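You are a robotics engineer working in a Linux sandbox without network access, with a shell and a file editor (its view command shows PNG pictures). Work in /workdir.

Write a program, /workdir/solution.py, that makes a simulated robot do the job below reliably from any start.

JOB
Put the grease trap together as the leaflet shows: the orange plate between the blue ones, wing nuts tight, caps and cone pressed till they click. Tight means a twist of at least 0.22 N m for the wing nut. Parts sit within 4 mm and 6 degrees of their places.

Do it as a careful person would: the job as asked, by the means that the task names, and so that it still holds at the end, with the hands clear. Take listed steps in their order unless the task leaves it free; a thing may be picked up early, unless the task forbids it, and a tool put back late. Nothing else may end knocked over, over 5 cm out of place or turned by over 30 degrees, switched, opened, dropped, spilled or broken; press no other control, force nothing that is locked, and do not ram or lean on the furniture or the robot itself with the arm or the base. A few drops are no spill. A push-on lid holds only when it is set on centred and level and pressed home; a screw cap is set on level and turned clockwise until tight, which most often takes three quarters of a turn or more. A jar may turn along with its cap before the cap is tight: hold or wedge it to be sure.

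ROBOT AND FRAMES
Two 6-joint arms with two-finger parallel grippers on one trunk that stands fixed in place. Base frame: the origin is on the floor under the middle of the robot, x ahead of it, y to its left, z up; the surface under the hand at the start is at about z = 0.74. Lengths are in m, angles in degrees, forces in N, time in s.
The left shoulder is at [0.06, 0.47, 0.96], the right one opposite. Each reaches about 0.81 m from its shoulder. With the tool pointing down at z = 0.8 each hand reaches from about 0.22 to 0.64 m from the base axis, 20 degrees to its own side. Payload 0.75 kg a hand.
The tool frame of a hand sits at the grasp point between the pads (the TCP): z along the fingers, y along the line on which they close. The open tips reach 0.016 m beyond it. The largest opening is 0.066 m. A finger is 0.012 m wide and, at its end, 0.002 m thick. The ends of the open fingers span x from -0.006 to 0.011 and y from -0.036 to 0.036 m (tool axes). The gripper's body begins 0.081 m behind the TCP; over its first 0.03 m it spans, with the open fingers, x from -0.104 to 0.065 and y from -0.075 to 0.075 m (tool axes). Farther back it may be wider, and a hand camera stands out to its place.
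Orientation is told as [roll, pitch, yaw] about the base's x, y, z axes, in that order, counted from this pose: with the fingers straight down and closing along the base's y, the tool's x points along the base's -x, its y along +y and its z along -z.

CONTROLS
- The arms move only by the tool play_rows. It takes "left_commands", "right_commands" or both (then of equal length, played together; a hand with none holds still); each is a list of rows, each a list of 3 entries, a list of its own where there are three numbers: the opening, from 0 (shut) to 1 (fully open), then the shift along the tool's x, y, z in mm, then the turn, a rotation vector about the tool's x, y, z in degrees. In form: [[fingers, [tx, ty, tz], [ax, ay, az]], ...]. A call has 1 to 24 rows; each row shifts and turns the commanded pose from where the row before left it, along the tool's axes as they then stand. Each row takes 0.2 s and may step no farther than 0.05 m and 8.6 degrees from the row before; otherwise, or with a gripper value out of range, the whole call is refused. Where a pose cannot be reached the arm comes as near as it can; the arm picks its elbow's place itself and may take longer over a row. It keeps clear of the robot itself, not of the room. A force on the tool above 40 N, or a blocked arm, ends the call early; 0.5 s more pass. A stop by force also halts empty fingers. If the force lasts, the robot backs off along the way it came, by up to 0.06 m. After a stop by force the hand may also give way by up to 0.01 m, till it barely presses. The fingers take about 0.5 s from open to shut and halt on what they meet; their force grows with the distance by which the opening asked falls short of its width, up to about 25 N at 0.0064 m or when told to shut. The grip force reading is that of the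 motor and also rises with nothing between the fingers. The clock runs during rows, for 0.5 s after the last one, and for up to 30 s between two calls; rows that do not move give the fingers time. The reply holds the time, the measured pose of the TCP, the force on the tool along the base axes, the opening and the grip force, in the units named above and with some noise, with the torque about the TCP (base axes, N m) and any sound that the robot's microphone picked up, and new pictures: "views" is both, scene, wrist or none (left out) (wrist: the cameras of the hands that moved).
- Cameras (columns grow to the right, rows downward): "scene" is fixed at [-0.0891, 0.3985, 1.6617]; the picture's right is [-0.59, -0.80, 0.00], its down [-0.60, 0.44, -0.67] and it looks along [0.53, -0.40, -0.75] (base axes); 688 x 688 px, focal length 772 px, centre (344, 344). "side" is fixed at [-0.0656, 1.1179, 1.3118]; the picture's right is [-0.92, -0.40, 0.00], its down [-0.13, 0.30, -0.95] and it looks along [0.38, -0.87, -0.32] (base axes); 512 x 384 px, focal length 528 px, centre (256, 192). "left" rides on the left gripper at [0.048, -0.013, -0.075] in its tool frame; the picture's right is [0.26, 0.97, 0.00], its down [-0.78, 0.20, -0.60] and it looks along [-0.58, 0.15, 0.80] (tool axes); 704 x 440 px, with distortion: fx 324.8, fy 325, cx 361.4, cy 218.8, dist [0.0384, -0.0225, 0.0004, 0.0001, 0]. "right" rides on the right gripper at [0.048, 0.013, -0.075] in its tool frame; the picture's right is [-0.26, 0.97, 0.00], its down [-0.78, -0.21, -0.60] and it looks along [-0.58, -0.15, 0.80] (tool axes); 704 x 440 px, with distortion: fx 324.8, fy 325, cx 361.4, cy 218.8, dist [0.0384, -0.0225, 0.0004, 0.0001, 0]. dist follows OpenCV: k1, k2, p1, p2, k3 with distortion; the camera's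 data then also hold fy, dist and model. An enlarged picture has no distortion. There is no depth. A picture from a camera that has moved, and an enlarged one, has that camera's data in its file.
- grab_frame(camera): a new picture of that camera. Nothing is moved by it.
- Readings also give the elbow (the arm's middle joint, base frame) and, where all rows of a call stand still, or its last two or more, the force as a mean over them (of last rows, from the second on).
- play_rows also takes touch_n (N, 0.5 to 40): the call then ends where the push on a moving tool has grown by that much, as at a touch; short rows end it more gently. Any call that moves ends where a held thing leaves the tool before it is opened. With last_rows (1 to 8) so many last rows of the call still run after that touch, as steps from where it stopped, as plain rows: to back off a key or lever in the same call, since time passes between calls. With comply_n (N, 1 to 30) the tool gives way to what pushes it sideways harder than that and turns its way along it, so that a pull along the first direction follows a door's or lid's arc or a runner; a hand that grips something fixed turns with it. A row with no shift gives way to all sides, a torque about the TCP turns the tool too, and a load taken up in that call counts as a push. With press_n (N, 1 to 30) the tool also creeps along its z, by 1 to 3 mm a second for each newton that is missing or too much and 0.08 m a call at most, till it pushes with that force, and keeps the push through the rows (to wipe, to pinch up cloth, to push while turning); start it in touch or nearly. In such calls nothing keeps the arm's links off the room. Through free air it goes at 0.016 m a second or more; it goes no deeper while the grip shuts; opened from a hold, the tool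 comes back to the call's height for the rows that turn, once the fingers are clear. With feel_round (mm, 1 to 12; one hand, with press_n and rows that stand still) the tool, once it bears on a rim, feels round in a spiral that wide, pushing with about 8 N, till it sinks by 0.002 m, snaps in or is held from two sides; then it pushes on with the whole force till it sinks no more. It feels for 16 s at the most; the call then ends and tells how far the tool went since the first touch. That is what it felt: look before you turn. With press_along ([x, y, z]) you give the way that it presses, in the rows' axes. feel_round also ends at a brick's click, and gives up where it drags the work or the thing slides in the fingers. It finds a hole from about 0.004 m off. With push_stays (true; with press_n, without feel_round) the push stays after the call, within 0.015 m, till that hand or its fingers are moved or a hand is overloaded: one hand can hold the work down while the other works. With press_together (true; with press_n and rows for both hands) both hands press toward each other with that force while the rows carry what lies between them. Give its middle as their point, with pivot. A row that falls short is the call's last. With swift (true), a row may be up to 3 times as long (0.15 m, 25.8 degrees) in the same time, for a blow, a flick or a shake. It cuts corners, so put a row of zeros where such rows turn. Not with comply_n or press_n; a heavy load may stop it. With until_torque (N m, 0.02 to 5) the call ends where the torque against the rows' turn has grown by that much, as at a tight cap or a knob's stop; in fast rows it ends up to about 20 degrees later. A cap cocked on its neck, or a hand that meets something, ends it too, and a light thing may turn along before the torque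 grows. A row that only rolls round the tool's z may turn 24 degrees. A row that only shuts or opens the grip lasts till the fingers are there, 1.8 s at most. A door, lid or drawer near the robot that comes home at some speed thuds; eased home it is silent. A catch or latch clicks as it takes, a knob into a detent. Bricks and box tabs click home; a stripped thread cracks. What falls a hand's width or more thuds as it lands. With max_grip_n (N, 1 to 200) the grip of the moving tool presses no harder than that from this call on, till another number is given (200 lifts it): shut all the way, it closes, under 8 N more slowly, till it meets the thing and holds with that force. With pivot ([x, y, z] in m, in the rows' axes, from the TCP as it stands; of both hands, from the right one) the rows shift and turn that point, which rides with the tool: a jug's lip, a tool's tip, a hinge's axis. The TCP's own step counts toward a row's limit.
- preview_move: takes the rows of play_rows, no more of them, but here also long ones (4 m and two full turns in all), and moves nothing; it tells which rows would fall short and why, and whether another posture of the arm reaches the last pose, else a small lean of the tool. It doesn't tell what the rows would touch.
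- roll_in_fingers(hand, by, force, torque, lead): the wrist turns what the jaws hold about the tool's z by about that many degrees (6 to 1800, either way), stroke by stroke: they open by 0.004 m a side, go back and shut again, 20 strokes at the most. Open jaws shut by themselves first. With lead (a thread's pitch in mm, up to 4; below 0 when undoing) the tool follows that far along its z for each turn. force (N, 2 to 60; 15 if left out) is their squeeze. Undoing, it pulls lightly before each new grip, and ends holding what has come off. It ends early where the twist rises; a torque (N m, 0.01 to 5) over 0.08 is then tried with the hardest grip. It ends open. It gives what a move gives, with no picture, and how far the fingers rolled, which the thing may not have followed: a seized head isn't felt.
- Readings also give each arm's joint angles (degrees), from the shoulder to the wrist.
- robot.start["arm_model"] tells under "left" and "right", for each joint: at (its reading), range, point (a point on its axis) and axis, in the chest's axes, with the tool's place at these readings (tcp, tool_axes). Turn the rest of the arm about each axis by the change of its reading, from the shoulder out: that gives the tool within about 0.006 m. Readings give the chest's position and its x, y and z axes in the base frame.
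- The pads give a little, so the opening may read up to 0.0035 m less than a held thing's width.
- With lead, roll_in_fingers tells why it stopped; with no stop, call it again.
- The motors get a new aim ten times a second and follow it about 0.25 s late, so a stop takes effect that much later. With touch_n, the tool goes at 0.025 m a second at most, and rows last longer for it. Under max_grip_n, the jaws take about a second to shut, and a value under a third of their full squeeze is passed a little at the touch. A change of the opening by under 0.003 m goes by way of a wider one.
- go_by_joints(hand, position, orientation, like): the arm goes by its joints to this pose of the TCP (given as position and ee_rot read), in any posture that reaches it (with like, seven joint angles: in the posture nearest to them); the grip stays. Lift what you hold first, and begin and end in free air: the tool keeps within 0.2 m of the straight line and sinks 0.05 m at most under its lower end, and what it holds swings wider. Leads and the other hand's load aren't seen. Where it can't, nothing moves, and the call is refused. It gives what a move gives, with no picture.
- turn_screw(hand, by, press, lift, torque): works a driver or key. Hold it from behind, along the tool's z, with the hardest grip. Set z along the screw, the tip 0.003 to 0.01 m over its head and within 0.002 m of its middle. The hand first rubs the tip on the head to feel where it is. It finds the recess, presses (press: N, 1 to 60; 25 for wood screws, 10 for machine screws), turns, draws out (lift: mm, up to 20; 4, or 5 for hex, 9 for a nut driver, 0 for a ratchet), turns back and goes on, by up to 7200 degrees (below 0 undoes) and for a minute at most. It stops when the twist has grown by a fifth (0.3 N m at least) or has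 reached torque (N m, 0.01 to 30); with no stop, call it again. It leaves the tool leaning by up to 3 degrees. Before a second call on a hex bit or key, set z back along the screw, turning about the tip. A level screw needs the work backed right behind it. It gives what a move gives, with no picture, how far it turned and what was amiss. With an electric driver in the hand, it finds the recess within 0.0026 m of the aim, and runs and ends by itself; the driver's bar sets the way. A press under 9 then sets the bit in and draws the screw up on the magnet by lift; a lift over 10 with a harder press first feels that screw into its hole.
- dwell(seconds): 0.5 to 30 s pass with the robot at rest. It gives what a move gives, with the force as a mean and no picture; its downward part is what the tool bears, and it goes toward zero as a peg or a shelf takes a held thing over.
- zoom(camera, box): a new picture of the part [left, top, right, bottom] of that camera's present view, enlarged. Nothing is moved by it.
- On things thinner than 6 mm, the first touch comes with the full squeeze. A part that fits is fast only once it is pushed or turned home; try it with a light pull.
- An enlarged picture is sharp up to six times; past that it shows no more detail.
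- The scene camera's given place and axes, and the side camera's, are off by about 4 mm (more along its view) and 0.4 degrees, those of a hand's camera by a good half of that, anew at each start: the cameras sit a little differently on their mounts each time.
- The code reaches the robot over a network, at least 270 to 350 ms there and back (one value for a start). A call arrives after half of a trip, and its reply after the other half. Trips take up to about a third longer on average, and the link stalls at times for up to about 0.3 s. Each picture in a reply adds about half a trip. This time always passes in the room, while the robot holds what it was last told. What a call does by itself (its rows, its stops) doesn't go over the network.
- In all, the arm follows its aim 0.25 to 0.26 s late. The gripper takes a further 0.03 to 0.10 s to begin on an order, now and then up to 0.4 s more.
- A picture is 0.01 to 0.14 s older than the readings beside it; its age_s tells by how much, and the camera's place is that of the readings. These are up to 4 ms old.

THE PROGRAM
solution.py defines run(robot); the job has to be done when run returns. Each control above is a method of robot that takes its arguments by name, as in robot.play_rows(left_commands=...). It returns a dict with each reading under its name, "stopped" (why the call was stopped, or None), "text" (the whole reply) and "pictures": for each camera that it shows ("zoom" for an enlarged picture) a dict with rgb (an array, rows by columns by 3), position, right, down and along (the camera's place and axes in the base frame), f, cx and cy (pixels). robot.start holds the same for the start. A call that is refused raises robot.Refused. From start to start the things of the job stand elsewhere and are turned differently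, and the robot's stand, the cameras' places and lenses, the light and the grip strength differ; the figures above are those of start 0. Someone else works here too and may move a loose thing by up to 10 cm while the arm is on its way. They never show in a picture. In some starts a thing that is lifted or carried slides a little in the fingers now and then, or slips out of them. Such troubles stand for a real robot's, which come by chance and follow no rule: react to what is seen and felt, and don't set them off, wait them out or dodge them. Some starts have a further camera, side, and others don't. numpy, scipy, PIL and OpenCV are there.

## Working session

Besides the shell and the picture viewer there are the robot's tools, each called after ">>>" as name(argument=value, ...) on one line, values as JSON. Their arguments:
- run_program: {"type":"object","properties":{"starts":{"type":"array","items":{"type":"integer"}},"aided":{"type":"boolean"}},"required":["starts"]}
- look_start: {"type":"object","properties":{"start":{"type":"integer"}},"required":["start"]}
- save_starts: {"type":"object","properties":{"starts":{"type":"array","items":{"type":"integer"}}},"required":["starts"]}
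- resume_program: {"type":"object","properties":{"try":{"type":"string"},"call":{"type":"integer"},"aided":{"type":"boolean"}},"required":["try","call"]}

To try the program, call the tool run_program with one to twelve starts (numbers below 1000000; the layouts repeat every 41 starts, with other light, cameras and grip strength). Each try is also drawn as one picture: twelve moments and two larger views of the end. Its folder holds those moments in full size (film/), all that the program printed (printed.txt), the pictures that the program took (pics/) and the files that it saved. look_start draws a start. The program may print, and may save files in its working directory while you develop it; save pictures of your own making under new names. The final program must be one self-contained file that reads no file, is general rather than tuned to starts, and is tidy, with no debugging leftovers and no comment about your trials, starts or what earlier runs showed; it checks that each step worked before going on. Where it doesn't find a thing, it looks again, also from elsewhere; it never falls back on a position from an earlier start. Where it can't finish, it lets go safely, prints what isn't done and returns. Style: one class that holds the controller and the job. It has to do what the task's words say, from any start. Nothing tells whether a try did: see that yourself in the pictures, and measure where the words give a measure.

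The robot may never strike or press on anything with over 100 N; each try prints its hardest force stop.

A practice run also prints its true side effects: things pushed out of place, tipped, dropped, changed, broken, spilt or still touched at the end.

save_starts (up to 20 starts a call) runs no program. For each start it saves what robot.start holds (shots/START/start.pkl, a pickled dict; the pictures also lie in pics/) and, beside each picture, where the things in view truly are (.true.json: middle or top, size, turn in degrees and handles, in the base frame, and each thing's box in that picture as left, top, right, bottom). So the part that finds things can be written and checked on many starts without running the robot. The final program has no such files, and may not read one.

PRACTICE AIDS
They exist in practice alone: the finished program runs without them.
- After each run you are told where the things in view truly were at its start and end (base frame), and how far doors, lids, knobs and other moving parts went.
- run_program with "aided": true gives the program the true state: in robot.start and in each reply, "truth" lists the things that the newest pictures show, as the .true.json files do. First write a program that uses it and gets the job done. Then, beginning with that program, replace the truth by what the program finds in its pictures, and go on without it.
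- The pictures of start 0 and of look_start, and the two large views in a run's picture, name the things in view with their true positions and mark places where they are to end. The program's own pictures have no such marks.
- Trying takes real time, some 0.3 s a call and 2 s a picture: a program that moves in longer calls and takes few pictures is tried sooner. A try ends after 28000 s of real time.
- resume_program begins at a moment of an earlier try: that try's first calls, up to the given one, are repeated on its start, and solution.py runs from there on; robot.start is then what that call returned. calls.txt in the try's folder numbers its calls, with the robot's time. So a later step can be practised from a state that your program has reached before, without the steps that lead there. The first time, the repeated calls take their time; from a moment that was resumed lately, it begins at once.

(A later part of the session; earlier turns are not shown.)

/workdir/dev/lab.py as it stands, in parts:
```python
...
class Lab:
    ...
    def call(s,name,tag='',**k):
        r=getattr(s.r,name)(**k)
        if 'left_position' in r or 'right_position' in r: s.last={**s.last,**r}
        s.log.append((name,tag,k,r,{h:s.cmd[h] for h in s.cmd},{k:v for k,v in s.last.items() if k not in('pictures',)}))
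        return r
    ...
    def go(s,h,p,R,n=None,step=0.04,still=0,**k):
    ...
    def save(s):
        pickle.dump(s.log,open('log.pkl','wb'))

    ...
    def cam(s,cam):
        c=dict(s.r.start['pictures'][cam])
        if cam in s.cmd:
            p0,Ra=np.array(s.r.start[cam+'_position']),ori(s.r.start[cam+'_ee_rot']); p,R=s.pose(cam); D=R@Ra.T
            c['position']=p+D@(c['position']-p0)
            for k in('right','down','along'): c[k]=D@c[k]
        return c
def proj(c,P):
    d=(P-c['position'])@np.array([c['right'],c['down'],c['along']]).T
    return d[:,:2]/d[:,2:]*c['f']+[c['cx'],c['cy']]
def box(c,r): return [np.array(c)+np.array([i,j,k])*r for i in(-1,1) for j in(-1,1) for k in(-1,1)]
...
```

```bash
cd /workdir; cat dev/lab.py dev/kin.py dev/shapes.py dev/lib.py dev/bundle.py
```

```text
import numpy as np, cv2, time, pickle
from scipy.spatial.transform import Rotation as Rot
R0=np.diag([-1.,1,-1])
def ori(rpy): return Rot.from_euler('xyz',rpy,degrees=True).as_matrix()@R0
def rpy(R): return Rot.from_matrix(R@R0).as_euler('xyz',degrees=True)
class Lab:
    def __init__(s,robot):
        s.r=robot; s.last=robot.start; s.log=[]; s.t0=time.time()
        s.cmd={h:s.pose(h) for h in('left','right')}
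        s.grip={'left':1.,'right':1.}
    def pose(s,h): return np.array(s.last[h+'_position']),ori(s.last[h+'_ee_rot'])
    def call(s,name,tag='',**k):
        r=getattr(s.r,name)(**k)
        if 'left_position' in r or 'right_position' in r: s.last={**s.last,**r}
        s.log.append((name,tag,k,r,{h:s.cmd[h] for h in s.cmd},{k:v for k,v in s.last.items() if k not in('pictures',)}))
        return r
    def rows(s,h,p,R,n=None,step=0.04):
        p0,Ra=s.cmd[h]
        rv=Rot.from_matrix(Ra.T@R).as_rotvec()
        n=n or int(max(1,np.ceil(np.linalg.norm(p-p0)/step),np.ceil(np.degrees(np.linalg.norm(rv))/8)))
        rows=[];Rc=Ra
        for i in range(n):
            rows.append([s.grip[h],list(Rc.T@(p-p0)/n*1000),list(np.degrees(rv)/n)])
            Rc=Rc@Rot.from_rotvec(rv/n).as_matrix()
        return rows
    def go(s,h,p,R,n=None,step=0.04,still=0,**k):
        p=np.array(p,float)
        if np.shape(R)==(3,): R=ori(R)
        rows=s.rows(h,p,R,n,step)+[[s.grip[h],[0,0,0],[0,0,0]]]*still
        s.cmd[h]=(p,R)
        for i in range(0,len(rows),24):
            r=s.call('play_rows',**{h+'_commands':rows[i:i+24]},**k)
        q,Q=s.pose(h)
        if r['stopped']: s.cmd[h]=(q,Q)
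        print(f"{h} cmd {p.round(4)} {rpy(R).round(1)} err {((q-p)*1000).round(1)} {np.degrees(Rot.from_matrix(Q@R.T).as_rotvec()).round(1)} F {s.last[h+'_wrist_force']} T {s.last[h+'_torque']} op {s.last[h+'_opening']} stop {r['stopped']} t {r['clock']} rt {time.time()-s.t0:.1f}")
        return r
    def save(s):
        pickle.dump(s.log,open('log.pkl','wb'))

    def zoom_at(s,cam,pts,name=None,pad=10):
        c=s.cam(cam); uv=proj(c,np.array(pts,float)); lo=uv.min(0)-pad; hi=uv.max(0)+pad
        H,W=c['rgb'].shape[:2]
        box=[int(max(0,lo[0])),int(max(0,lo[1])),int(min(W,hi[0])),int(min(H,hi[1]))]
        r=s.call('zoom',tag=name or '',camera=cam,box=box)
        if name: cv2.imwrite(name+'.png',r['pictures']['zoom']['rgb'][:,:,::-1])
        return r
    def cam(s,cam):
        c=dict(s.r.start['pictures'][cam])
        if cam in s.cmd:
            p0,Ra=np.array(s.r.start[cam+'_position']),ori(s.r.start[cam+'_ee_rot']); p,R=s.pose(cam); D=R@Ra.T
            c['position']=p+D@(c['position']-p0)
            for k in('right','down','along'): c[k]=D@c[k]
        return c
def proj(c,P):
    d=(P-c['position'])@np.array([c['right'],c['down'],c['along']]).T
    return d[:,:2]/d[:,2:]*c['f']+[c['cx'],c['cy']]
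def box(c,r): return [np.array(c)+np.array([i,j,k])*r for i in(-1,1) for j in(-1,1) for k in(-1,1)]
def tilt(az,t,spin=0):
    return (Rot.from_euler('z',az,degrees=True)*Rot.from_euler('y',-t,degrees=True)*Rot.from_euler('z',spin,degrees=True)).as_matrix()@R0
import numpy as np
from scipy.spatial.transform import Rotation as Rot
# joints: waist, shoulder, elbow, forearm roll, wrist pitch, wrist roll (degrees)
def rx(a): c,s=np.cos(a),np.sin(a); return np.array([[1,0,0],[0,c,-s],[0,s,c]])
def ry(a): c,s=np.cos(a),np.sin(a); return np.array([[c,0,s],[0,1,0],[-s,0,c]])
def rz(a): c,s=np.cos(a),np.sin(a); return np.array([[c,-s,0],[s,c,0],[0,0,1]])
SG={'left':-1,'right':1}
TOOL=np.array([[0,0,1.],[0,1,0],[-1,0,0]])
LT=0.1997
def fk(h,q,full=False):
    s=SG[h]; q=np.radians(q)
    sh=np.array([0.06,-0.47*s,0.96])
    R1=rz(s*q[0]); R2=R1@ry(q[1]); el=sh+R2@[0.06,0,0.3]
    R3=R2@ry(q[2]-np.pi/2); wr=el+R3@[0.3,0,0]
    R4=R3@rx(s*q[3]); R5=R4@ry(q[4]); R6=R5@rx(s*q[5])
    R=R6@TOOL; p=wr+R[:,2]*LT
    if full: return p,R,[sh,sh,el,el,wr,wr],[s*R1[:,2],R2[:,1],R3[:,1],s*R4[:,0],R5[:,1],s*R6[:,0]]
    return p,R
def ik(h,p,R):
    s=SG[h]; w=p-R[:,2]*LT-np.array([0.06,-0.47*s,0.96])
    az=np.arctan2(w[1],w[0]); r=np.hypot(w[0],w[1]); d=np.linalg.norm(w); a=np.hypot(.06,.3); b=.3
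    if d>a+b: return None
    bend=np.arccos(np.clip((d*d-a*a-b*b)/(2*a*b),-1,1)); off=np.arctan2(.06,.3)
    q1=np.arctan2(r,w[2])-np.arctan2(b*np.sin(bend),a+b*np.cos(bend))-off; q2=bend+off
    M=(rz(az)@ry(q1+q2-np.pi/2)).T@R@TOOL.T
    q4=np.arccos(np.clip(M[0,0],-1,1)); q3=np.arctan2(M[1,0],-M[2,0]); q5=np.arctan2(M[0,1],M[0,2])
    return np.degrees([s*az,q1,q2,s*q3,q4,s*q5])
def jq(r,h): return np.delete(np.array(r[h+'_joint angles']),2)
# parametric models for measuring
P0=dict(
 tank=dict(hx=136,hy=75,wall=2.5,H=120,fl=3,fx=168,fy=30,ft=3,sx=153,sr=3,sz=137,s1=-48,s2=2,s3=53,gap=3,rt=4,ry=63,rz=119,rc=110,top=5,kx=97,ko=20,ki=16,kz=32,lx=115,l0=60,l1=95,ez=42,ey=62,pr=16,pz=70,px=160),
 lid=dict(hx=168,hy=77,t=4,sx=153,hr=5,vx=98,vo=13,vi=9,vz=16,ix=-90,io=21,ii=17,iz=17,h0=-33,h1=38,hw=7,hz=33),
 basket=dict(hx=36,hy=69,H=64,wall=3,r=5,fl=3,hw=7,hz=68,hb=56,hx2=35),
 baffle=dict(t=2,hy=70.5,H=103,b=30,ly=58,tt=6,ty=21,t0=85,t1=105),
 weir=dict(t=2,hy=70.5,H=103,n=66,ly=56,ny=20,tt=6,ty=21,t0=85,t1=105),
 pipe=dict(r=15,R=19.5,z0=69,z1=74,rt=15.5,ri=12.5,H=85,ch=1),
 cap=dict(r=20.4,H=17,c=1.2),
 vent=dict(r=18,H=18,c=2),
 cone=dict(r=16,z0=24,z1=44,R=26,H=56,Ri=22.5,ri=12),
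 nut=dict(r=9.5,H=14,ri=3.5,t=2.5,w=21,z0=6,z1=16,z2=24,w2=14),
 rack=dict(hx=80,hy=75,t=8,g=3,pt=9,y0=53,y1=73,H=55,d=55),
)
def build(V,name,p):
    p=V.Record(**p); S=V.STEEL
    if name=='tank':
        ix,iy=p.hx-p.wall,p.hy-p.wall
        s=[V.tub([(p.hx,p.hy,3,0),(p.hx,p.hy,3,p.H),(ix,iy,1,p.H),(ix,iy,1,p.fl)],S)]
        for k in(-1,1):
            s+=[V.slab((k*p.hx,k*p.fx),(-p.fy,p.fy),(p.H-p.ft,p.H),S),V.lathe([(p.sr,p.H),(p.sr,p.sz)],S,k*p.sx,12),V.slab((-ix,p.s1-p.gap-p.rt),(k*p.ey,k*iy),(p.ez-5,p.ez),S)]
            for x in(p.s1,p.s2,p.s3):
                for m in(-1,1):
                    s.append(V.prism([(p.fl,x+m*p.gap),(p.rc,x+m*p.gap),(p.rz,x+m*p.top),(p.rz,x+m*(p.gap+p.rt)),(p.fl,x+m*(p.gap+p.rt))],1,k*p.ry,k*iy,S))
        s.append(V.lathe([(p.ko,p.fl),(p.ko,p.kz),(p.ki,p.kz),(p.ki,p.fl+1)],V.WHITE,p.kx))
        s.append(V.slab((-p.lx,p.lx),(-p.hy-.1,-p.hy+1),(p.l0,p.l1),V.PAPER))
        a=V.np.arange(20)*V.np.pi/10
        s.append(V.prism(V.np.c_[p.pr*V.np.cos(a),p.pz+p.pr*V.np.sin(a)],0,p.hx,p.px,S))
    if name=='lid':
        G=V.GREEN
        s=[V.slab((-p.hx,p.hx),(-p.hy,p.hy),(0,p.t),G),V.slab((p.h0,p.h1),(-p.hw,p.hw),(p.t,p.hz),G),V.lathe([(p.vo,p.t),(p.vo,p.vz),(p.vi,p.vz),(p.vi,p.t+.1)],G,p.vx),V.lathe([(p.io,p.t),(p.io,p.iz),(p.ii,p.iz),(p.ii,p.t+.1)],G,p.ix)]
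        s+=[V.lathe([(p.hr,1),(p.hr,p.t+.1)],V.NOTHING,k*p.sx,16) for k in(-1,1)]
    if name=='basket':
        s=[V.tub([(p.hx,p.hy,p.r,0),(p.hx,p.hy,p.r,p.H),(p.hx-p.wall,p.hy-p.wall,2,p.H),(p.hx-p.wall,p.hy-p.wall,2,p.fl)],V.YELLOW),V.slab((-p.hx2,p.hx2),(-p.hw,p.hw),(p.hb,p.hz),V.YELLOW)]
    if name=='baffle':
        B=V.BLUE; t=(-p.t,p.t)
        s=[V.slab(t,(-p.hy,p.hy),(p.b,p.H),B),V.slab(t,(-p.hy,-p.ly),(0,p.b),B),V.slab(t,(p.ly,p.hy),(0,p.b),B),V.slab((-p.tt,p.tt),(-p.ty,p.ty),(p.t0,p.t1),B)]
    if name=='weir':
        B=V.ORANGE; t=(-p.t,p.t)
        s=[V.slab(t,(-p.hy,p.hy),(0,p.n),B),V.slab(t,(-p.hy,-p.ly),(p.n,p.H),B),V.slab(t,(p.ly,p.hy),(p.n,p.H),B),V.slab(t,(-p.ny,p.ny),(p.n,p.t0),B),V.slab((-p.tt,p.tt),(-p.ty,p.ty),(p.t0,p.t1),B)]
    if name=='pipe': s=[V.lathe([(p.r,0),(p.r,p.z0),(p.R,p.z0),(p.R,p.z1),(p.rt,p.z1),(p.rt,p.H),(p.ri,p.H),(p.ri,1)],V.WHITE)]
    if name=='cap': s=[V.lathe([(p.r,0),(p.r,p.H-p.c),(p.r-p.c,p.H)],V.RED)]
    if name=='vent': s=[V.lathe([(p.r,0),(p.r,p.H-p.c),(p.r-p.c,p.H)],V.BLACK)]
    if name=='cone': s=[V.lathe([(p.r,0),(p.r,p.z0),(p.R,p.z1),(p.R,p.H),(p.Ri,p.H),(p.Ri,p.z1+1),(p.ri,p.z0),(p.ri,1)],V.GREY)]
    if name=='nut':
        s=[V.lathe([(p.r,0),(p.r,p.H),(p.ri,p.H),(p.ri,1)],V.BLACK,sides=24)]
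        s+=[V.prism([(p.z0,k*8.5),(p.z1,k*p.w),(p.z2,k*(p.w-2)),(p.z2,k*p.w2),(p.H,k*8.5)],1,-p.t,p.t,V.BLACK) for k in(-1,1)]
    if name=='rack':
        s=[V.slab((-p.hx,p.hx),(-p.hy,p.hy),(0,p.t),V.WOOD)]
        s+=[V.slab((x+m*p.g,x+m*p.pt),(k*p.y0,k*p.y1),(p.t,p.H),V.WOOD) for x in(-p.d,0,p.d) for m in(-1,1) for k in(-1,1)]
    return V.mesh(*s)
import sys,glob,types,pickle,json,time,os
import numpy as np, cv2
sys.path.insert(0,'/workdir/dev')
np.set_printoptions(precision=2,suppress=True,linewidth=170)
def source(): return ''.join(open(f).read().rstrip('\n')+'\n\n\n' for f in sorted(glob.glob('/workdir/src/*.py'))).rstrip('\n')+'\n'
V=types.ModuleType('V'); exec(compile(source(),'SRC','exec'),V.__dict__)
NAMES={'grease trap tank':'tank','trap lid':'lid','scrap basket':'basket','baffle plate':'baffle','weir plate':'weir','standpipe':'pipe','pipe cap':'cap','vent cap':'vent','inlet cone':'cone','wing nut':'nut','slotted drying block':'rack'}
def truth(things):
    out=[(NAMES[t['name']],V.frame([*t['centre'][:2],t['foot_top_z'][0]],V.rz(t['yaw']))) for t in things if t['name'] in NAMES and NAMES[t['name']]!='rack']
    b=[T for n,T in out if n=='baffle']
    if len(b)==2: out.append(('rack',V.shifted(b[0],[0,0,-.008])))
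    return out
def draw(view,shape,T,others=(),im=None,col=(0,255,255),scale=1):
    if im is None: im=cv2.resize(view.rgb[:,:,::-1],None,fx=scale,fy=scale,interpolation=cv2.INTER_CUBIC)
    c=V.contour(view,shape,T,others,count=900)
    for p in c.pixel:
        x,y=np.rint((p+.5)*scale-.5).astype(int); im[y,x]=col
        if x+1<im.shape[1]: im[y,x+1]=col
    return im
def montage(ims,cols,out='/workdir/tmp/m.png',W=2000):
    h=max(i.shape[0] for i in ims); w=max(i.shape[1] for i in ims); rows=(len(ims)+cols-1)//cols
    M=np.zeros((rows*h,cols*w,3),np.uint8)
    for k,i in enumerate(ims):
        r,c=divmod(k,cols); M[r*h:r*h+i.shape[0],c*w:c*w+i.shape[1]]=i
    if M.shape[1]>W: s=W/M.shape[1]; M=cv2.resize(M,None,fx=s,fy=s,interpolation=cv2.INTER_AREA)
    cv2.imwrite(out,M)
from lib import *; import shapes
def bundle(name,p,obs,free,iters=5,sig=2.0,reach=14,others=lambda o:()):
    # obs: list of dict(view,T0,root,z)
    p=dict(p); p0=dict(p)
    for it in range(iters):
        S=shapes.build(V,name,p); D=[(shapes.build(V,name,{**p,k:p[k]+.01}).points-S.points)/.01 for k in free]
        data=[]
        for o in obs:
            T=V.twist(o['root']@o['z'],o['pivot'])@o['T0']; c=V.contour(o['view'],S,T,o.get('others',()))
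            if len(c.at)<20: continue
            lev=V.leverage(o['view'],c,o['pivot']+o['root'][:3]@o['z'])
            Jp=np.stack([np.sum(lev[:,:3]*((d[c.ends[:,0]]*(1-c.share[:,None])+d[c.ends[:,1]]*c.share[:,None])@T[:3,:3].T),1) for d in D],1)
            off,mer=V.crossings(o['view'],c,reach); data.append((o,lev@o['root'],Jp,off,mer,np.zeros(6)))
        dp=np.zeros(len(free))
        for blur in ([6,5,4,3,2] if it<iters-2 else [2.5,2,1.5,1.2]):
            H=np.eye(len(free))/sig**2; g=-(np.array([p[k]-p0[k] for k in free])+dp)/sig**2; back=[]; ms=[]
            for o,Jz,Jp,off,mer,dz in data:
                miss=off-(Jz@dz+Jp@dp)[:,None]; vote=mer*np.exp(-.5*(miss/blur/1.3)**2); b=vote.argmax(1); r=np.arange(len(b)); w=vote[r,b]/2; e=miss[r,b]; ms.append(vote[r,b].mean()); o['m']=ms[-1]
                A=np.linalg.inv(Jz.T*w@Jz+np.eye(6)); B=Jz.T*w@Jp; a=Jz.T@(w*e)-(o['z']+dz)
                H+=Jp.T*w@Jp-B.T@A@B; g+=Jp.T@(w*e)-B.T@A@a; back.append((A,B,a,dz))
            s=np.linalg.solve(H,g); dp+=s
            for A,B,a,dz in back: dz+=A@(a-B@s)
        for k,d in zip(free,dp): p[k]+=d
        for o,*_,dz in data: o['z']=o['z']+dz
    sd=np.sqrt(np.diag(np.linalg.inv(H)))
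    print(name,len(data),'match',np.round(np.mean(ms),2),' '.join(f'{k}={p[k]:.2f}'+('?' if s>.3 else '') for k,s in zip(free,sd)))
    return p
def start_obs(view,S,T0,root,pivot=None,others=()):
    pivot=T0[:3,3] if pivot is None else pivot
    r=V.fit([view],S,T0,root,others,pivot,rounds=4)
    return dict(view=view,T0=T0,root=root,pivot=pivot,z=np.linalg.lstsq(root,r.step,rcond=None)[0],m=r.match,others=others)
def pose_of(o): return V.twist(o['root']@o['z'],o['pivot'])@o['T0']
```

View /workdir/start0/pics/000_scene.png

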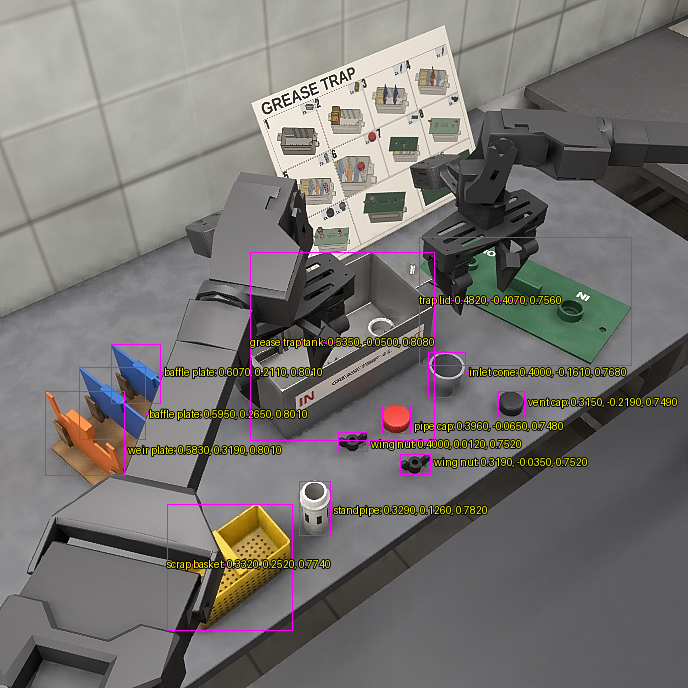

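```bash
cd /workdir; ls runs runs/010_start1 runs/010_start1/pics shots/3 shots/3/pics; cat tmp/t3.py tmp/t4.py tmp/mm.py; cat shots/3/pics/000_scene.true.json | head -80
```

```text
runs:
004_start1
005_start1
006_start1
007_start1
008_start1
009_start1
010_start1
010_start2

runs/010_start1:
calls.txt
film
film.png
log.pkl
pics
printed.txt
solution.py

runs/010_start1/pics:
000_left.json
000_left.png
000_right.json
000_right.png
000_scene.json
000_scene.png
000_side.json
000_side.png
004_zoom.json
004_zoom.png
005_zoom.json
005_zoom.png
006_zoom.json
006_zoom.png
007_zoom.json
007_zoom.png
008_zoom.json
008_zoom.png
009_zoom.json
009_zoom.png
010_zoom.json
010_zoom.png
011_zoom.json
011_zoom.png
012_zoom.json
012_zoom.png
015_zoom.json
015_zoom.png
017_zoom.json
017_zoom.png
020_zoom.json
020_zoom.png
022_zoom.json
022_zoom.png
024_zoom.json
024_zoom.png
027_zoom.json
027_zoom.png
029_zoom.json
029_zoom.png
032_zoom.json
032_zoom.png
034_zoom.json
034_zoom.png
037_zoom.json
037_zoom.png
039_zoom.json
039_zoom.png
044_zoom.json
044_zoom.png
046_zoom.json
046_zoom.png
048_zoom.json
048_zoom.png
051_zoom.json
051_zoom.png
053_zoom.json
053_zoom.png
055_zoom.json
055_zoom.png
058_zoom.json
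058_zoom.png
061_zoom.json
061_zoom.png
063_zoom.json
063_zoom.png
066_zoom.json
066_zoom.png
068_zoom.json
068_zoom.png

shots/3:
pics
start.pkl

shots/3/pics:
000_left.json
000_left.png
000_left.true.json
000_right.json
000_right.png
000_right.true.json
000_scene.json
000_scene.png
000_scene.true.json
000_side.json
000_side.png
000_side.true.json
import sys; sys.path.insert(0,'/workdir/dev')
from bundle import *
from lab import ori; from kin import *
P,obs=pickle.load(open('tmp/tank.pkl','rb'))
P.update(gap=3,rt=4,top=5.5,sr=3.2,rz=117,rc=110,ry=64); S=shapes.build(V,'tank',P)
out=[]
for o in obs:
    r=V.fit([o['view']],S,pose_of(o),V.spread(.002,.7),rounds=3)
    cam=o['T0']@V.inv(r.pose)@o['view'].pose; h=o['h']
    tool=V.frame(o['r'][h+'_position'],ori(o['r'][h+'_ee_rot'])); mount=V.inv(tool)@o['view'].pose
    true=cam@V.inv(mount); d=V.difference(true,tool); E=V.inv(tool)@true
    out.append((o['st'],h,jq(o['r'],h),tool,true,r.match,r.information,o['r']))
    if len(out)<=33: print(o['st'],h[0],jq(o['r'],h).round(),f'{r.match:.2f} base',(d[:3]*1000).round(1),np.degrees(d[3:]).round(1),'tool',(E[:3,3]*1000).round(1),np.degrees(V.turn_of(E[:3,:3])).round(1))
pickle.dump(out,open('tmp/kerr.pkl','wb'))
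import sys; sys.path.insert(0,'/workdir/dev')
from lib import *
from kin import *
out=pickle.load(open('tmp/kerr.pkl','rb'))
def jac(h,q):
    p,R,pts,ax=fk(h,q,True); return np.array([np.r_[np.cross(a,p-c),a] for c,a in zip(pts,ax)]).T,p,R,pts,ax
def grav(h,q):
    p,R,pts,ax=fk(h,q,True); m=[(0.8,(pts[1]+pts[2])/2,2),(0.7,(pts[2]+pts[4])/2,3),(0.9,pts[4]+R[:,2]*.1-R[:,0]*.015,6)]
    return np.array([sum(ax[j]@np.cross(c-pts[j],[0,0,-9.81*w]) for w,c,k in m if j<k) for j in range(6)])
for use in(['off','mount'],['off','mount','grav'],['off','mount','grav','base'],['off','mount','grav','base','gain'],['off','mount','grav','base','fric']):
  print(use)
  for st in(1,2):
    for h in('right','left'):
        D=[o for o in out if o[0]==st and o[1]==h]; A=[];y=[];W=[]
        for o in D:
            q=o[2]; J,p,R,_,_=jac(h,q); B=[]; s=[]
            tau=J.T@np.r_[o[7][h+'_wrist_force'],o[7][h+'_torque']]
            RR=np.kron(np.eye(2),R)
            for u in use:
                if u=='off': B.append(J); s+=[np.radians(2)]*6
                if u=='mount': B.append(RR); s+=[.0025]*3+[np.radians(.3)]*3
                if u=='grav': B.append(J*grav(h,q)); s+=list(np.radians([0,.1,.2,1,1,1]))
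                if u=='base': B.append(np.eye(6)[:,:3]); s+=[.003]*3
                if u=='gain': B.append(J*np.radians(q)); s+=[.02]*6
                if u=='fric': B.append(J*np.tanh(tau/[.5,1,1,.1,.1,.1])); s+=[np.radians(.4)]*6
            w=np.r_[[1/.001]*3,[1/np.radians(.3)]*3]
            A.append(np.hstack(B)*s*w[:,None]); y.append(V.difference(o[4],o[3])*w)
        A=np.array(A); y=np.array(y); n=A.shape[2]
        def sol(k): a=A[k].reshape(-1,n); return np.linalg.solve(a.T@a+np.eye(n),a.T@y[k].ravel())
        loo=np.array([y[i]-A[i]@sol(np.arange(len(A))!=i) for i in range(len(A))])/w
        x=sol(np.arange(len(A)))*s
        print(' ',st,h[0],'loo rms',np.sqrt((loo[:,:3]**2).mean(0))*1000,np.degrees(np.sqrt((loo[:,3:]**2).mean(0))),'off',np.degrees(x[:6]),'mount',x[6:9]*1000,np.degrees(x[12:18]) if len(use)==3 else np.degrees(x[21:]))
import sys, cv2, numpy as np
# usage: mm.py out cols files...
out=sys.argv[1]; cols=int(sys.argv[2]); ims=[cv2.imread(f) for f in sys.argv[3:]]
h=max(i.shape[0] for i in ims); w=max(i.shape[1] for i in ims)
rows=(len(ims)+cols-1)//cols
M=np.zeros((rows*h,cols*w,3),np.uint8)
for k,(i,f) in enumerate(zip(ims,sys.argv[3:])):
    r,c=divmod(k,cols); M[r*h:r*h+i.shape[0],c*w:c*w+i.shape[1]]=i
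    cv2.putText(M,f.split('/')[-1],(c*w+4,r*h+16),0,0.55,(0,255,255),1)
if M.shape[1]>2100:
    s=2100/M.shape[1]; M=cv2.resize(M,None,fx=s,fy=s,interpolation=cv2.INTER_AREA)
cv2.imwrite(out,M)
{"time_s": 0.0, "things": [{"name": "baffle plate", "centre": [0.634, 0.302, 0.801], "size": [0.012, 0.141, 0.106], "yaw": -127.0, "tilt": 0, "foot_top_z": [0.748, 0.853], "box": [111, 393, 129, 504]}, {"name": "weir plate", "centre": [0.666, 0.347, 0.801], "size": [0.012, 0.141, 0.106], "yaw": -127.0, "tilt": 0, "foot_top_z": [0.748, 0.853], "box": [74, 398, 95, 509]}, {"name": "baffle plate", "centre": [0.601, 0.258, 0.801], "size": [0.012, 0.141, 0.106], "yaw": -127.0, "tilt": 0, "foot_top_z": [0.748, 0.853], "box": [148, 389, 164, 500]}, {"name": "scrap basket", "centre": [0.453, 0.256, 0.774], "size": [0.072, 0.138, 0.068], "yaw": 12.0, "tilt": 0, "foot_top_z": [0.74, 0.808], "box": [173, 459, 247, 564]}, {"name": "standpipe", "centre": [0.37, 0.131, 0.782], "size": [0.039, 0.039, 0.085], "yaw": -153.0, "tilt": 0, "foot_top_z": [0.74, 0.825], "box": [305, 466, 330, 512]}, {"name": "trap lid", "centre": [0.452, -0.433, 0.756], "size": [0.336, 0.154, 0.033], "yaw": 29.0, "tilt": 0, "foot_top_z": [0.74, 0.773], "box": [406, 249, 595, 341]}, {"name": "pipe cap", "centre": [0.364, -0.033, 0.748], "size": [0.041, 0.041, 0.017], "yaw": 130.0, "tilt": 0, "foot_top_z": [0.74, 0.757], "box": [380, 429, 405, 454]}, {"name": "wing nut", "centre": [0.404, 0.031, 0.752], "size": [0.042, 0.019, 0.024], "yaw": 151.0, "tilt": 0, "foot_top_z": [0.74, 0.764], "box": [342, 435, 353, 459]}, {"name": "wing nut", "centre": [0.299, -0.136, 0.752], "size": [0.042, 0.019, 0.024], "yaw": -84.0, "tilt": 0, "foot_top_z": [0.74, 0.764], "box": [455, 414, 472, 435]}, {"name": "inlet cone", "centre": [0.388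, -0.166, 0.768], "size": [0.052, 0.052, 0.056], "yaw": -168.0, "tilt": 0, "foot_top_z": [0.74, 0.796], "box": [421, 359, 452, 398]}, {"name": "vent cap", "centre": [0.322, -0.196, 0.749], "size": [0.036, 0.036, 0.018], "yaw": 84.0, "tilt": 0, "foot_top_z": [0.74, 0.758], "box": [464, 389, 486, 411]}, {"name": "grease trap tank", "centre": [0.535, -0.05, 0.808], "size": [0.336, 0.15, 0.137], "yaw": -90.0, "tilt": 0, "foot_top_z": [0.74, 0.877], "box": [235, 275, 413, 450]}, {"name": "slotted drying block", "centre": [0.634, 0.302, 0.767], "size": [0.16, 0.15, 0.055], "yaw": -127.0, "tilt": 0, "foot_top_z": [0.74, 0.795], "box": [76, 409, 180, 517]}]}
```

```bash
cd /workdir; python tmp/mm.py tmp/m.png 3 runs/010_start1/pics/0{04,05,06,07,08,09,10,11,12}_zoom.png; python tmp/mm.py tmp/m2.png 3 runs/010_start2/pics/0{04,05,06,07,08,09,10,11,12}_zoom.png; ls runs/00*/pics | head -150
```

```text
runs/004_start1/pics:
000_left.json
000_left.png
000_right.json
000_right.png
000_scene.json
000_scene.png
000_side.json
000_side.png

runs/005_start1/pics:
000_left.json
000_left.png
000_right.json
000_right.png
000_scene.json
000_scene.png
000_side.json
000_side.png
001_zoom.json
001_zoom.png
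002_zoom.json
002_zoom.png
003_zoom.json
003_zoom.png
004_zoom.json
004_zoom.png
005_zoom.json
005_zoom.png
006_zoom.json
006_zoom.png
007_zoom.json
007_zoom.png
008_zoom.json
008_zoom.png
009_zoom.json
009_zoom.png
010_zoom.json
010_zoom.png

runs/006_start1/pics:
000_left.json
000_left.png
000_right.json
000_right.png
000_scene.json
000_scene.png
000_side.json
000_side.png
051_right.json
051_right.png
052_zoom.json
052_zoom.png
054_right.json
054_right.png
056_zoom.json
056_zoom.png
058_right.json
058_right.png
059_zoom.json
059_zoom.png
062_right.json
062_right.png
063_zoom.json
063_zoom.png
065_right.json
065_right.png
066_zoom.json
066_zoom.png
069_right.json
069_right.png
070_zoom.json
070_zoom.png
072_right.json
072_right.png
073_zoom.json
073_zoom.png
076_right.json
076_right.png
077_zoom.json
077_zoom.png

runs/007_start1/pics:
000_left.json
000_left.png
000_right.json
000_right.png
000_scene.json
000_scene.png
000_side.json
000_side.png
020_scene.json
020_scene.png

runs/008_start1/pics:
000_left.json
000_left.png
000_right.json
000_right.png
000_scene.json
000_scene.png
000_side.json
000_side.png
010_scene.json
010_scene.png

runs/009_start1/pics:
000_left.json
000_left.png
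000_right.json
000_right.png
000_scene.json
000_scene.png
000_side.json
000_side.png
006_zoom.json
006_zoom.png
009_zoom.json
009_zoom.png
011_zoom.json
011_zoom.png
```

View /workdir/tmp/m.png

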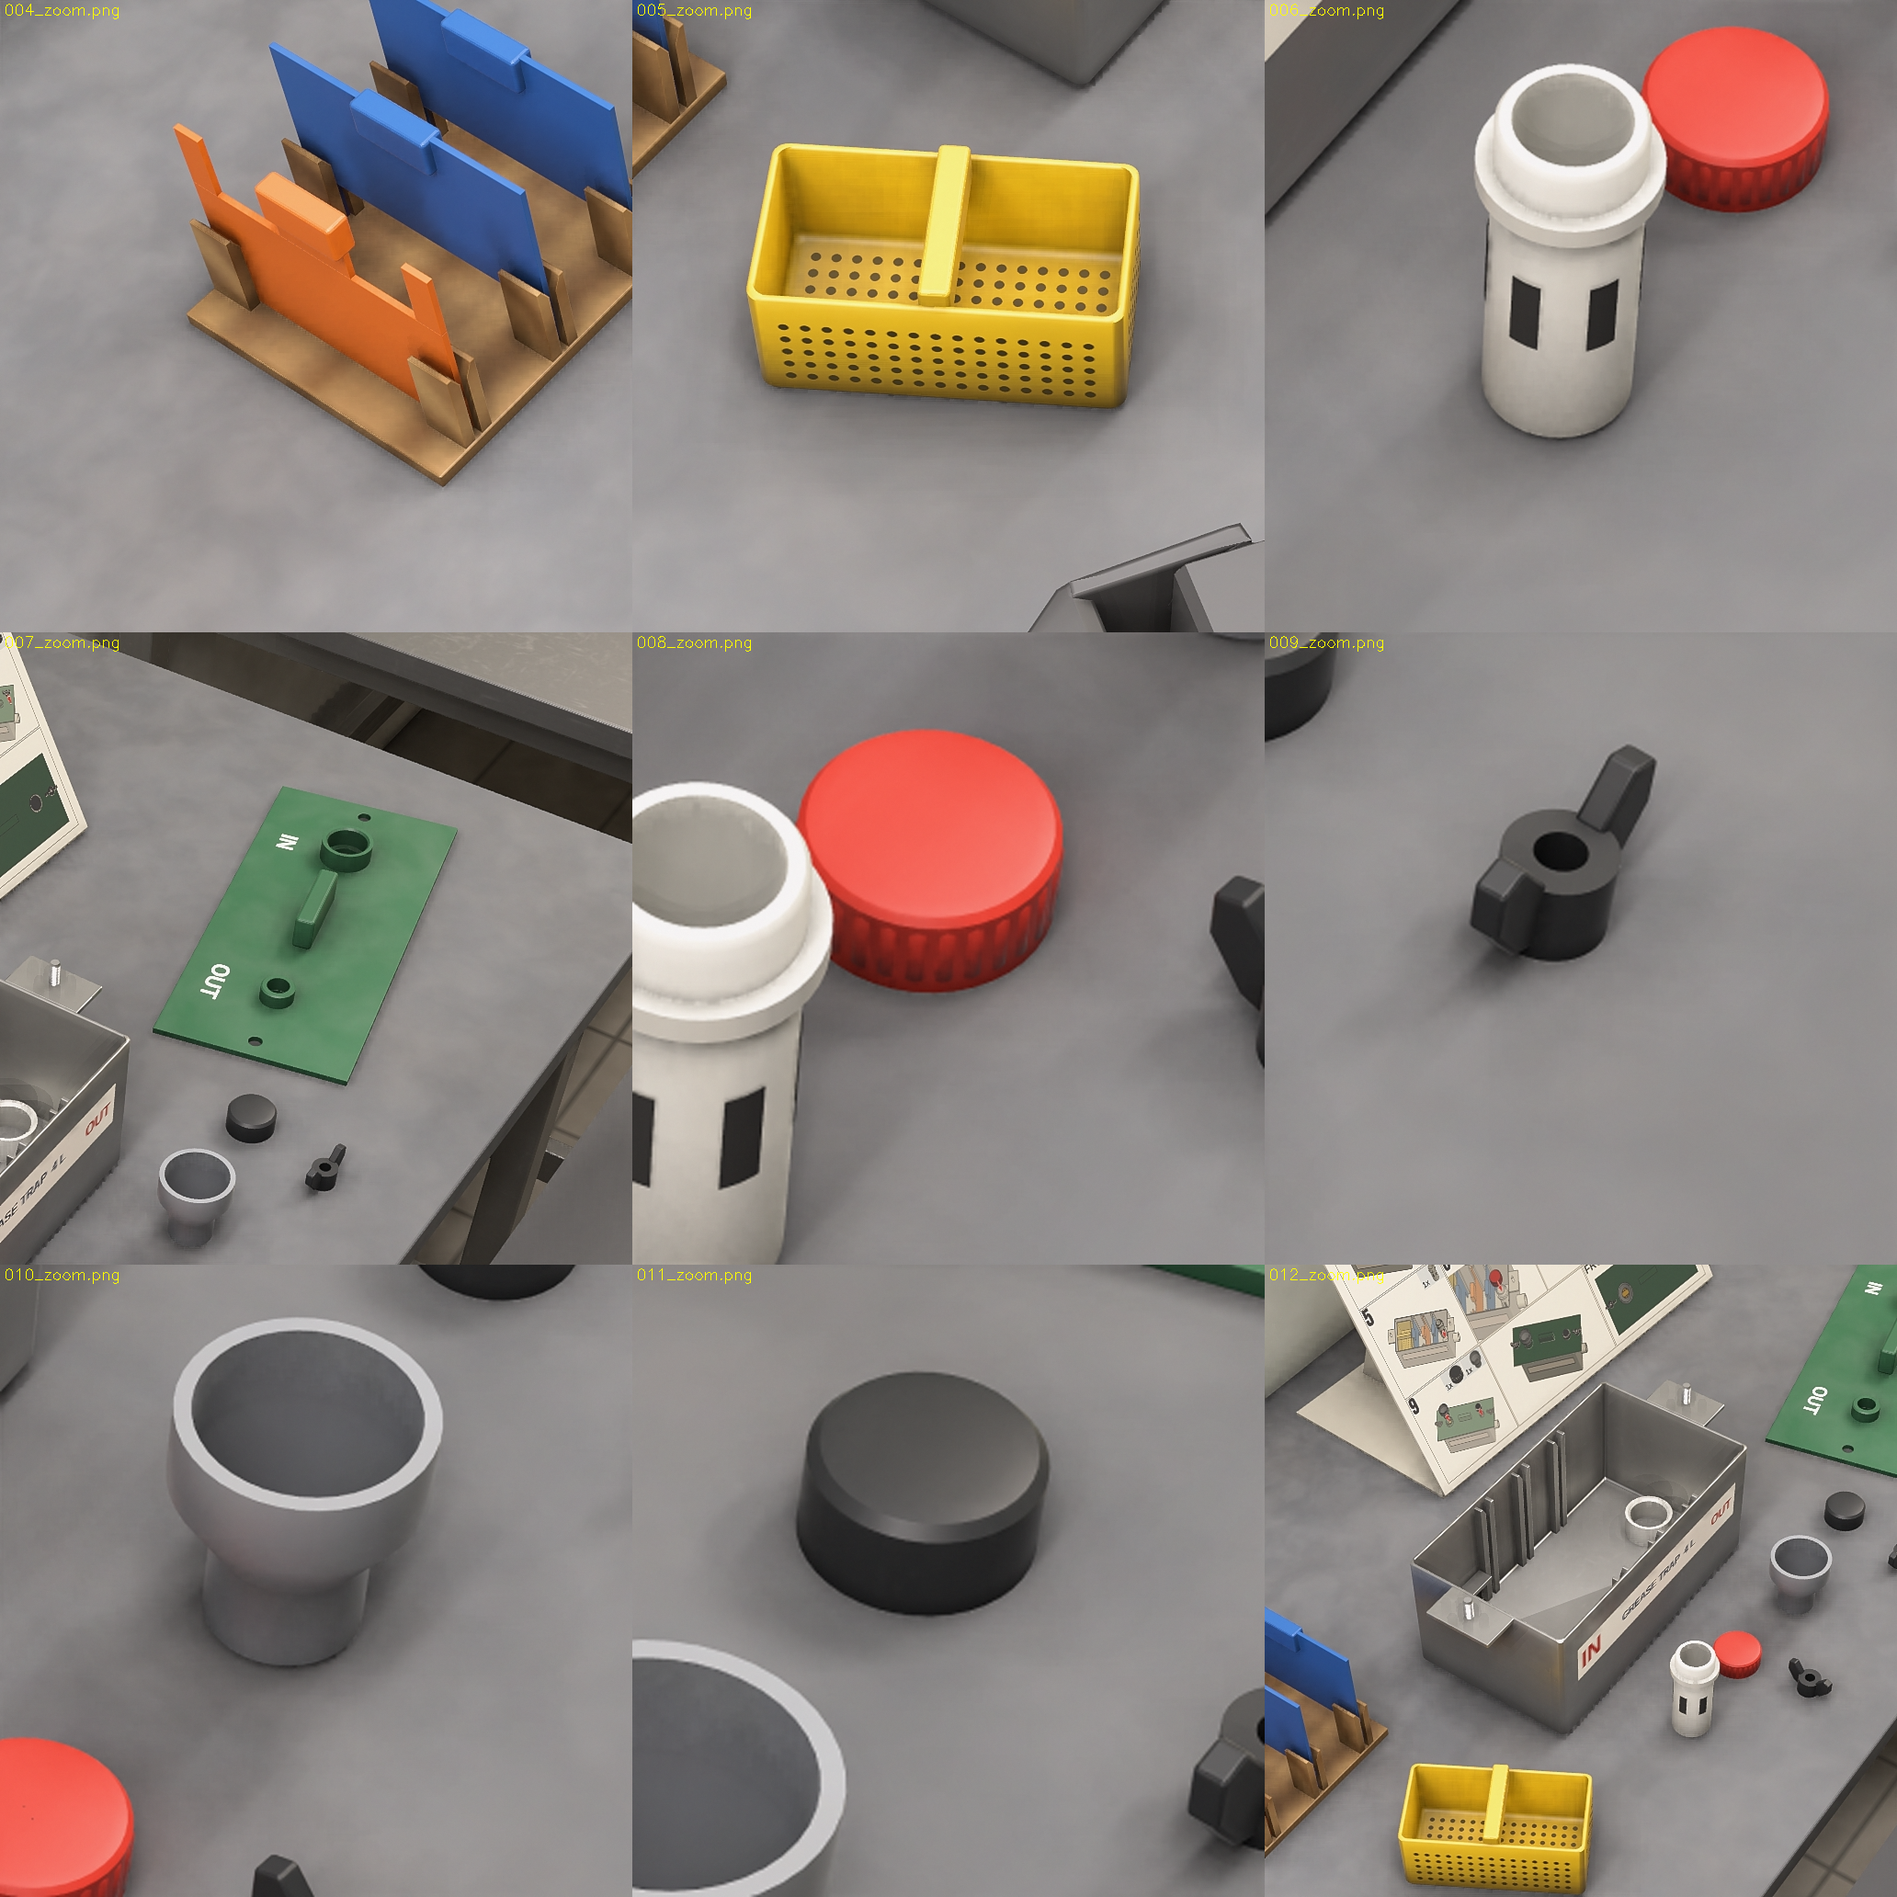

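```bash
cd /workdir; cat > solution.py <<'EOF'
import sys; sys.path.insert(0,'/workdir/dev')
from lab import *
from kin import *
import io, contextlib
def run(robot):
  with contextlib.redirect_stdout(io.StringIO()):
    L=Lab(robot)
    T=robot.start['truth']
    L.go('left',[0.25,0.75,1.05],[0,0,0])
    L.go('right',[0.25,-0.75,1.05],[0,0,0])
    L.call('grab_frame',camera='scene')
    for t in T:
        s=np.array(t['size']); r=np.array([1,1,0])*max(s[:2])*0.5+[0.008,0.008,s[2]/2]
        c=L.cam('scene'); uv=proj(c,np.array(box(t['centre'],r))); m=uv.mean(0); w=max(np.ptp(uv,axis=0).max()/2,57)
        if 'block' in t['name']: continue
        m=np.clip(m,w,688-w)
        L.call('zoom',tag=t['name'],camera='scene',box=[int(m[0]-w),int(m[1]-w),int(m[0]+w),int(m[1]+w)])
    L.go('left',[0.3,0.35,0.95],[0,0,0])
    L.go('right',[0.3,-0.35,0.95],[0,0,0])
    for g in(1,.6,.3,0):
        L.call('play_rows',left_commands=[[g,[0,0,0],[0,0,0]]]*3,right_commands=[[g,[0,0,0],[0,0,0]]]*3)
        for h in('left','right'): L.call('zoom',tag='finger',camera=h,box=[0,0,704,440])
    L.save()
EOF
```

```text
(no output)
```

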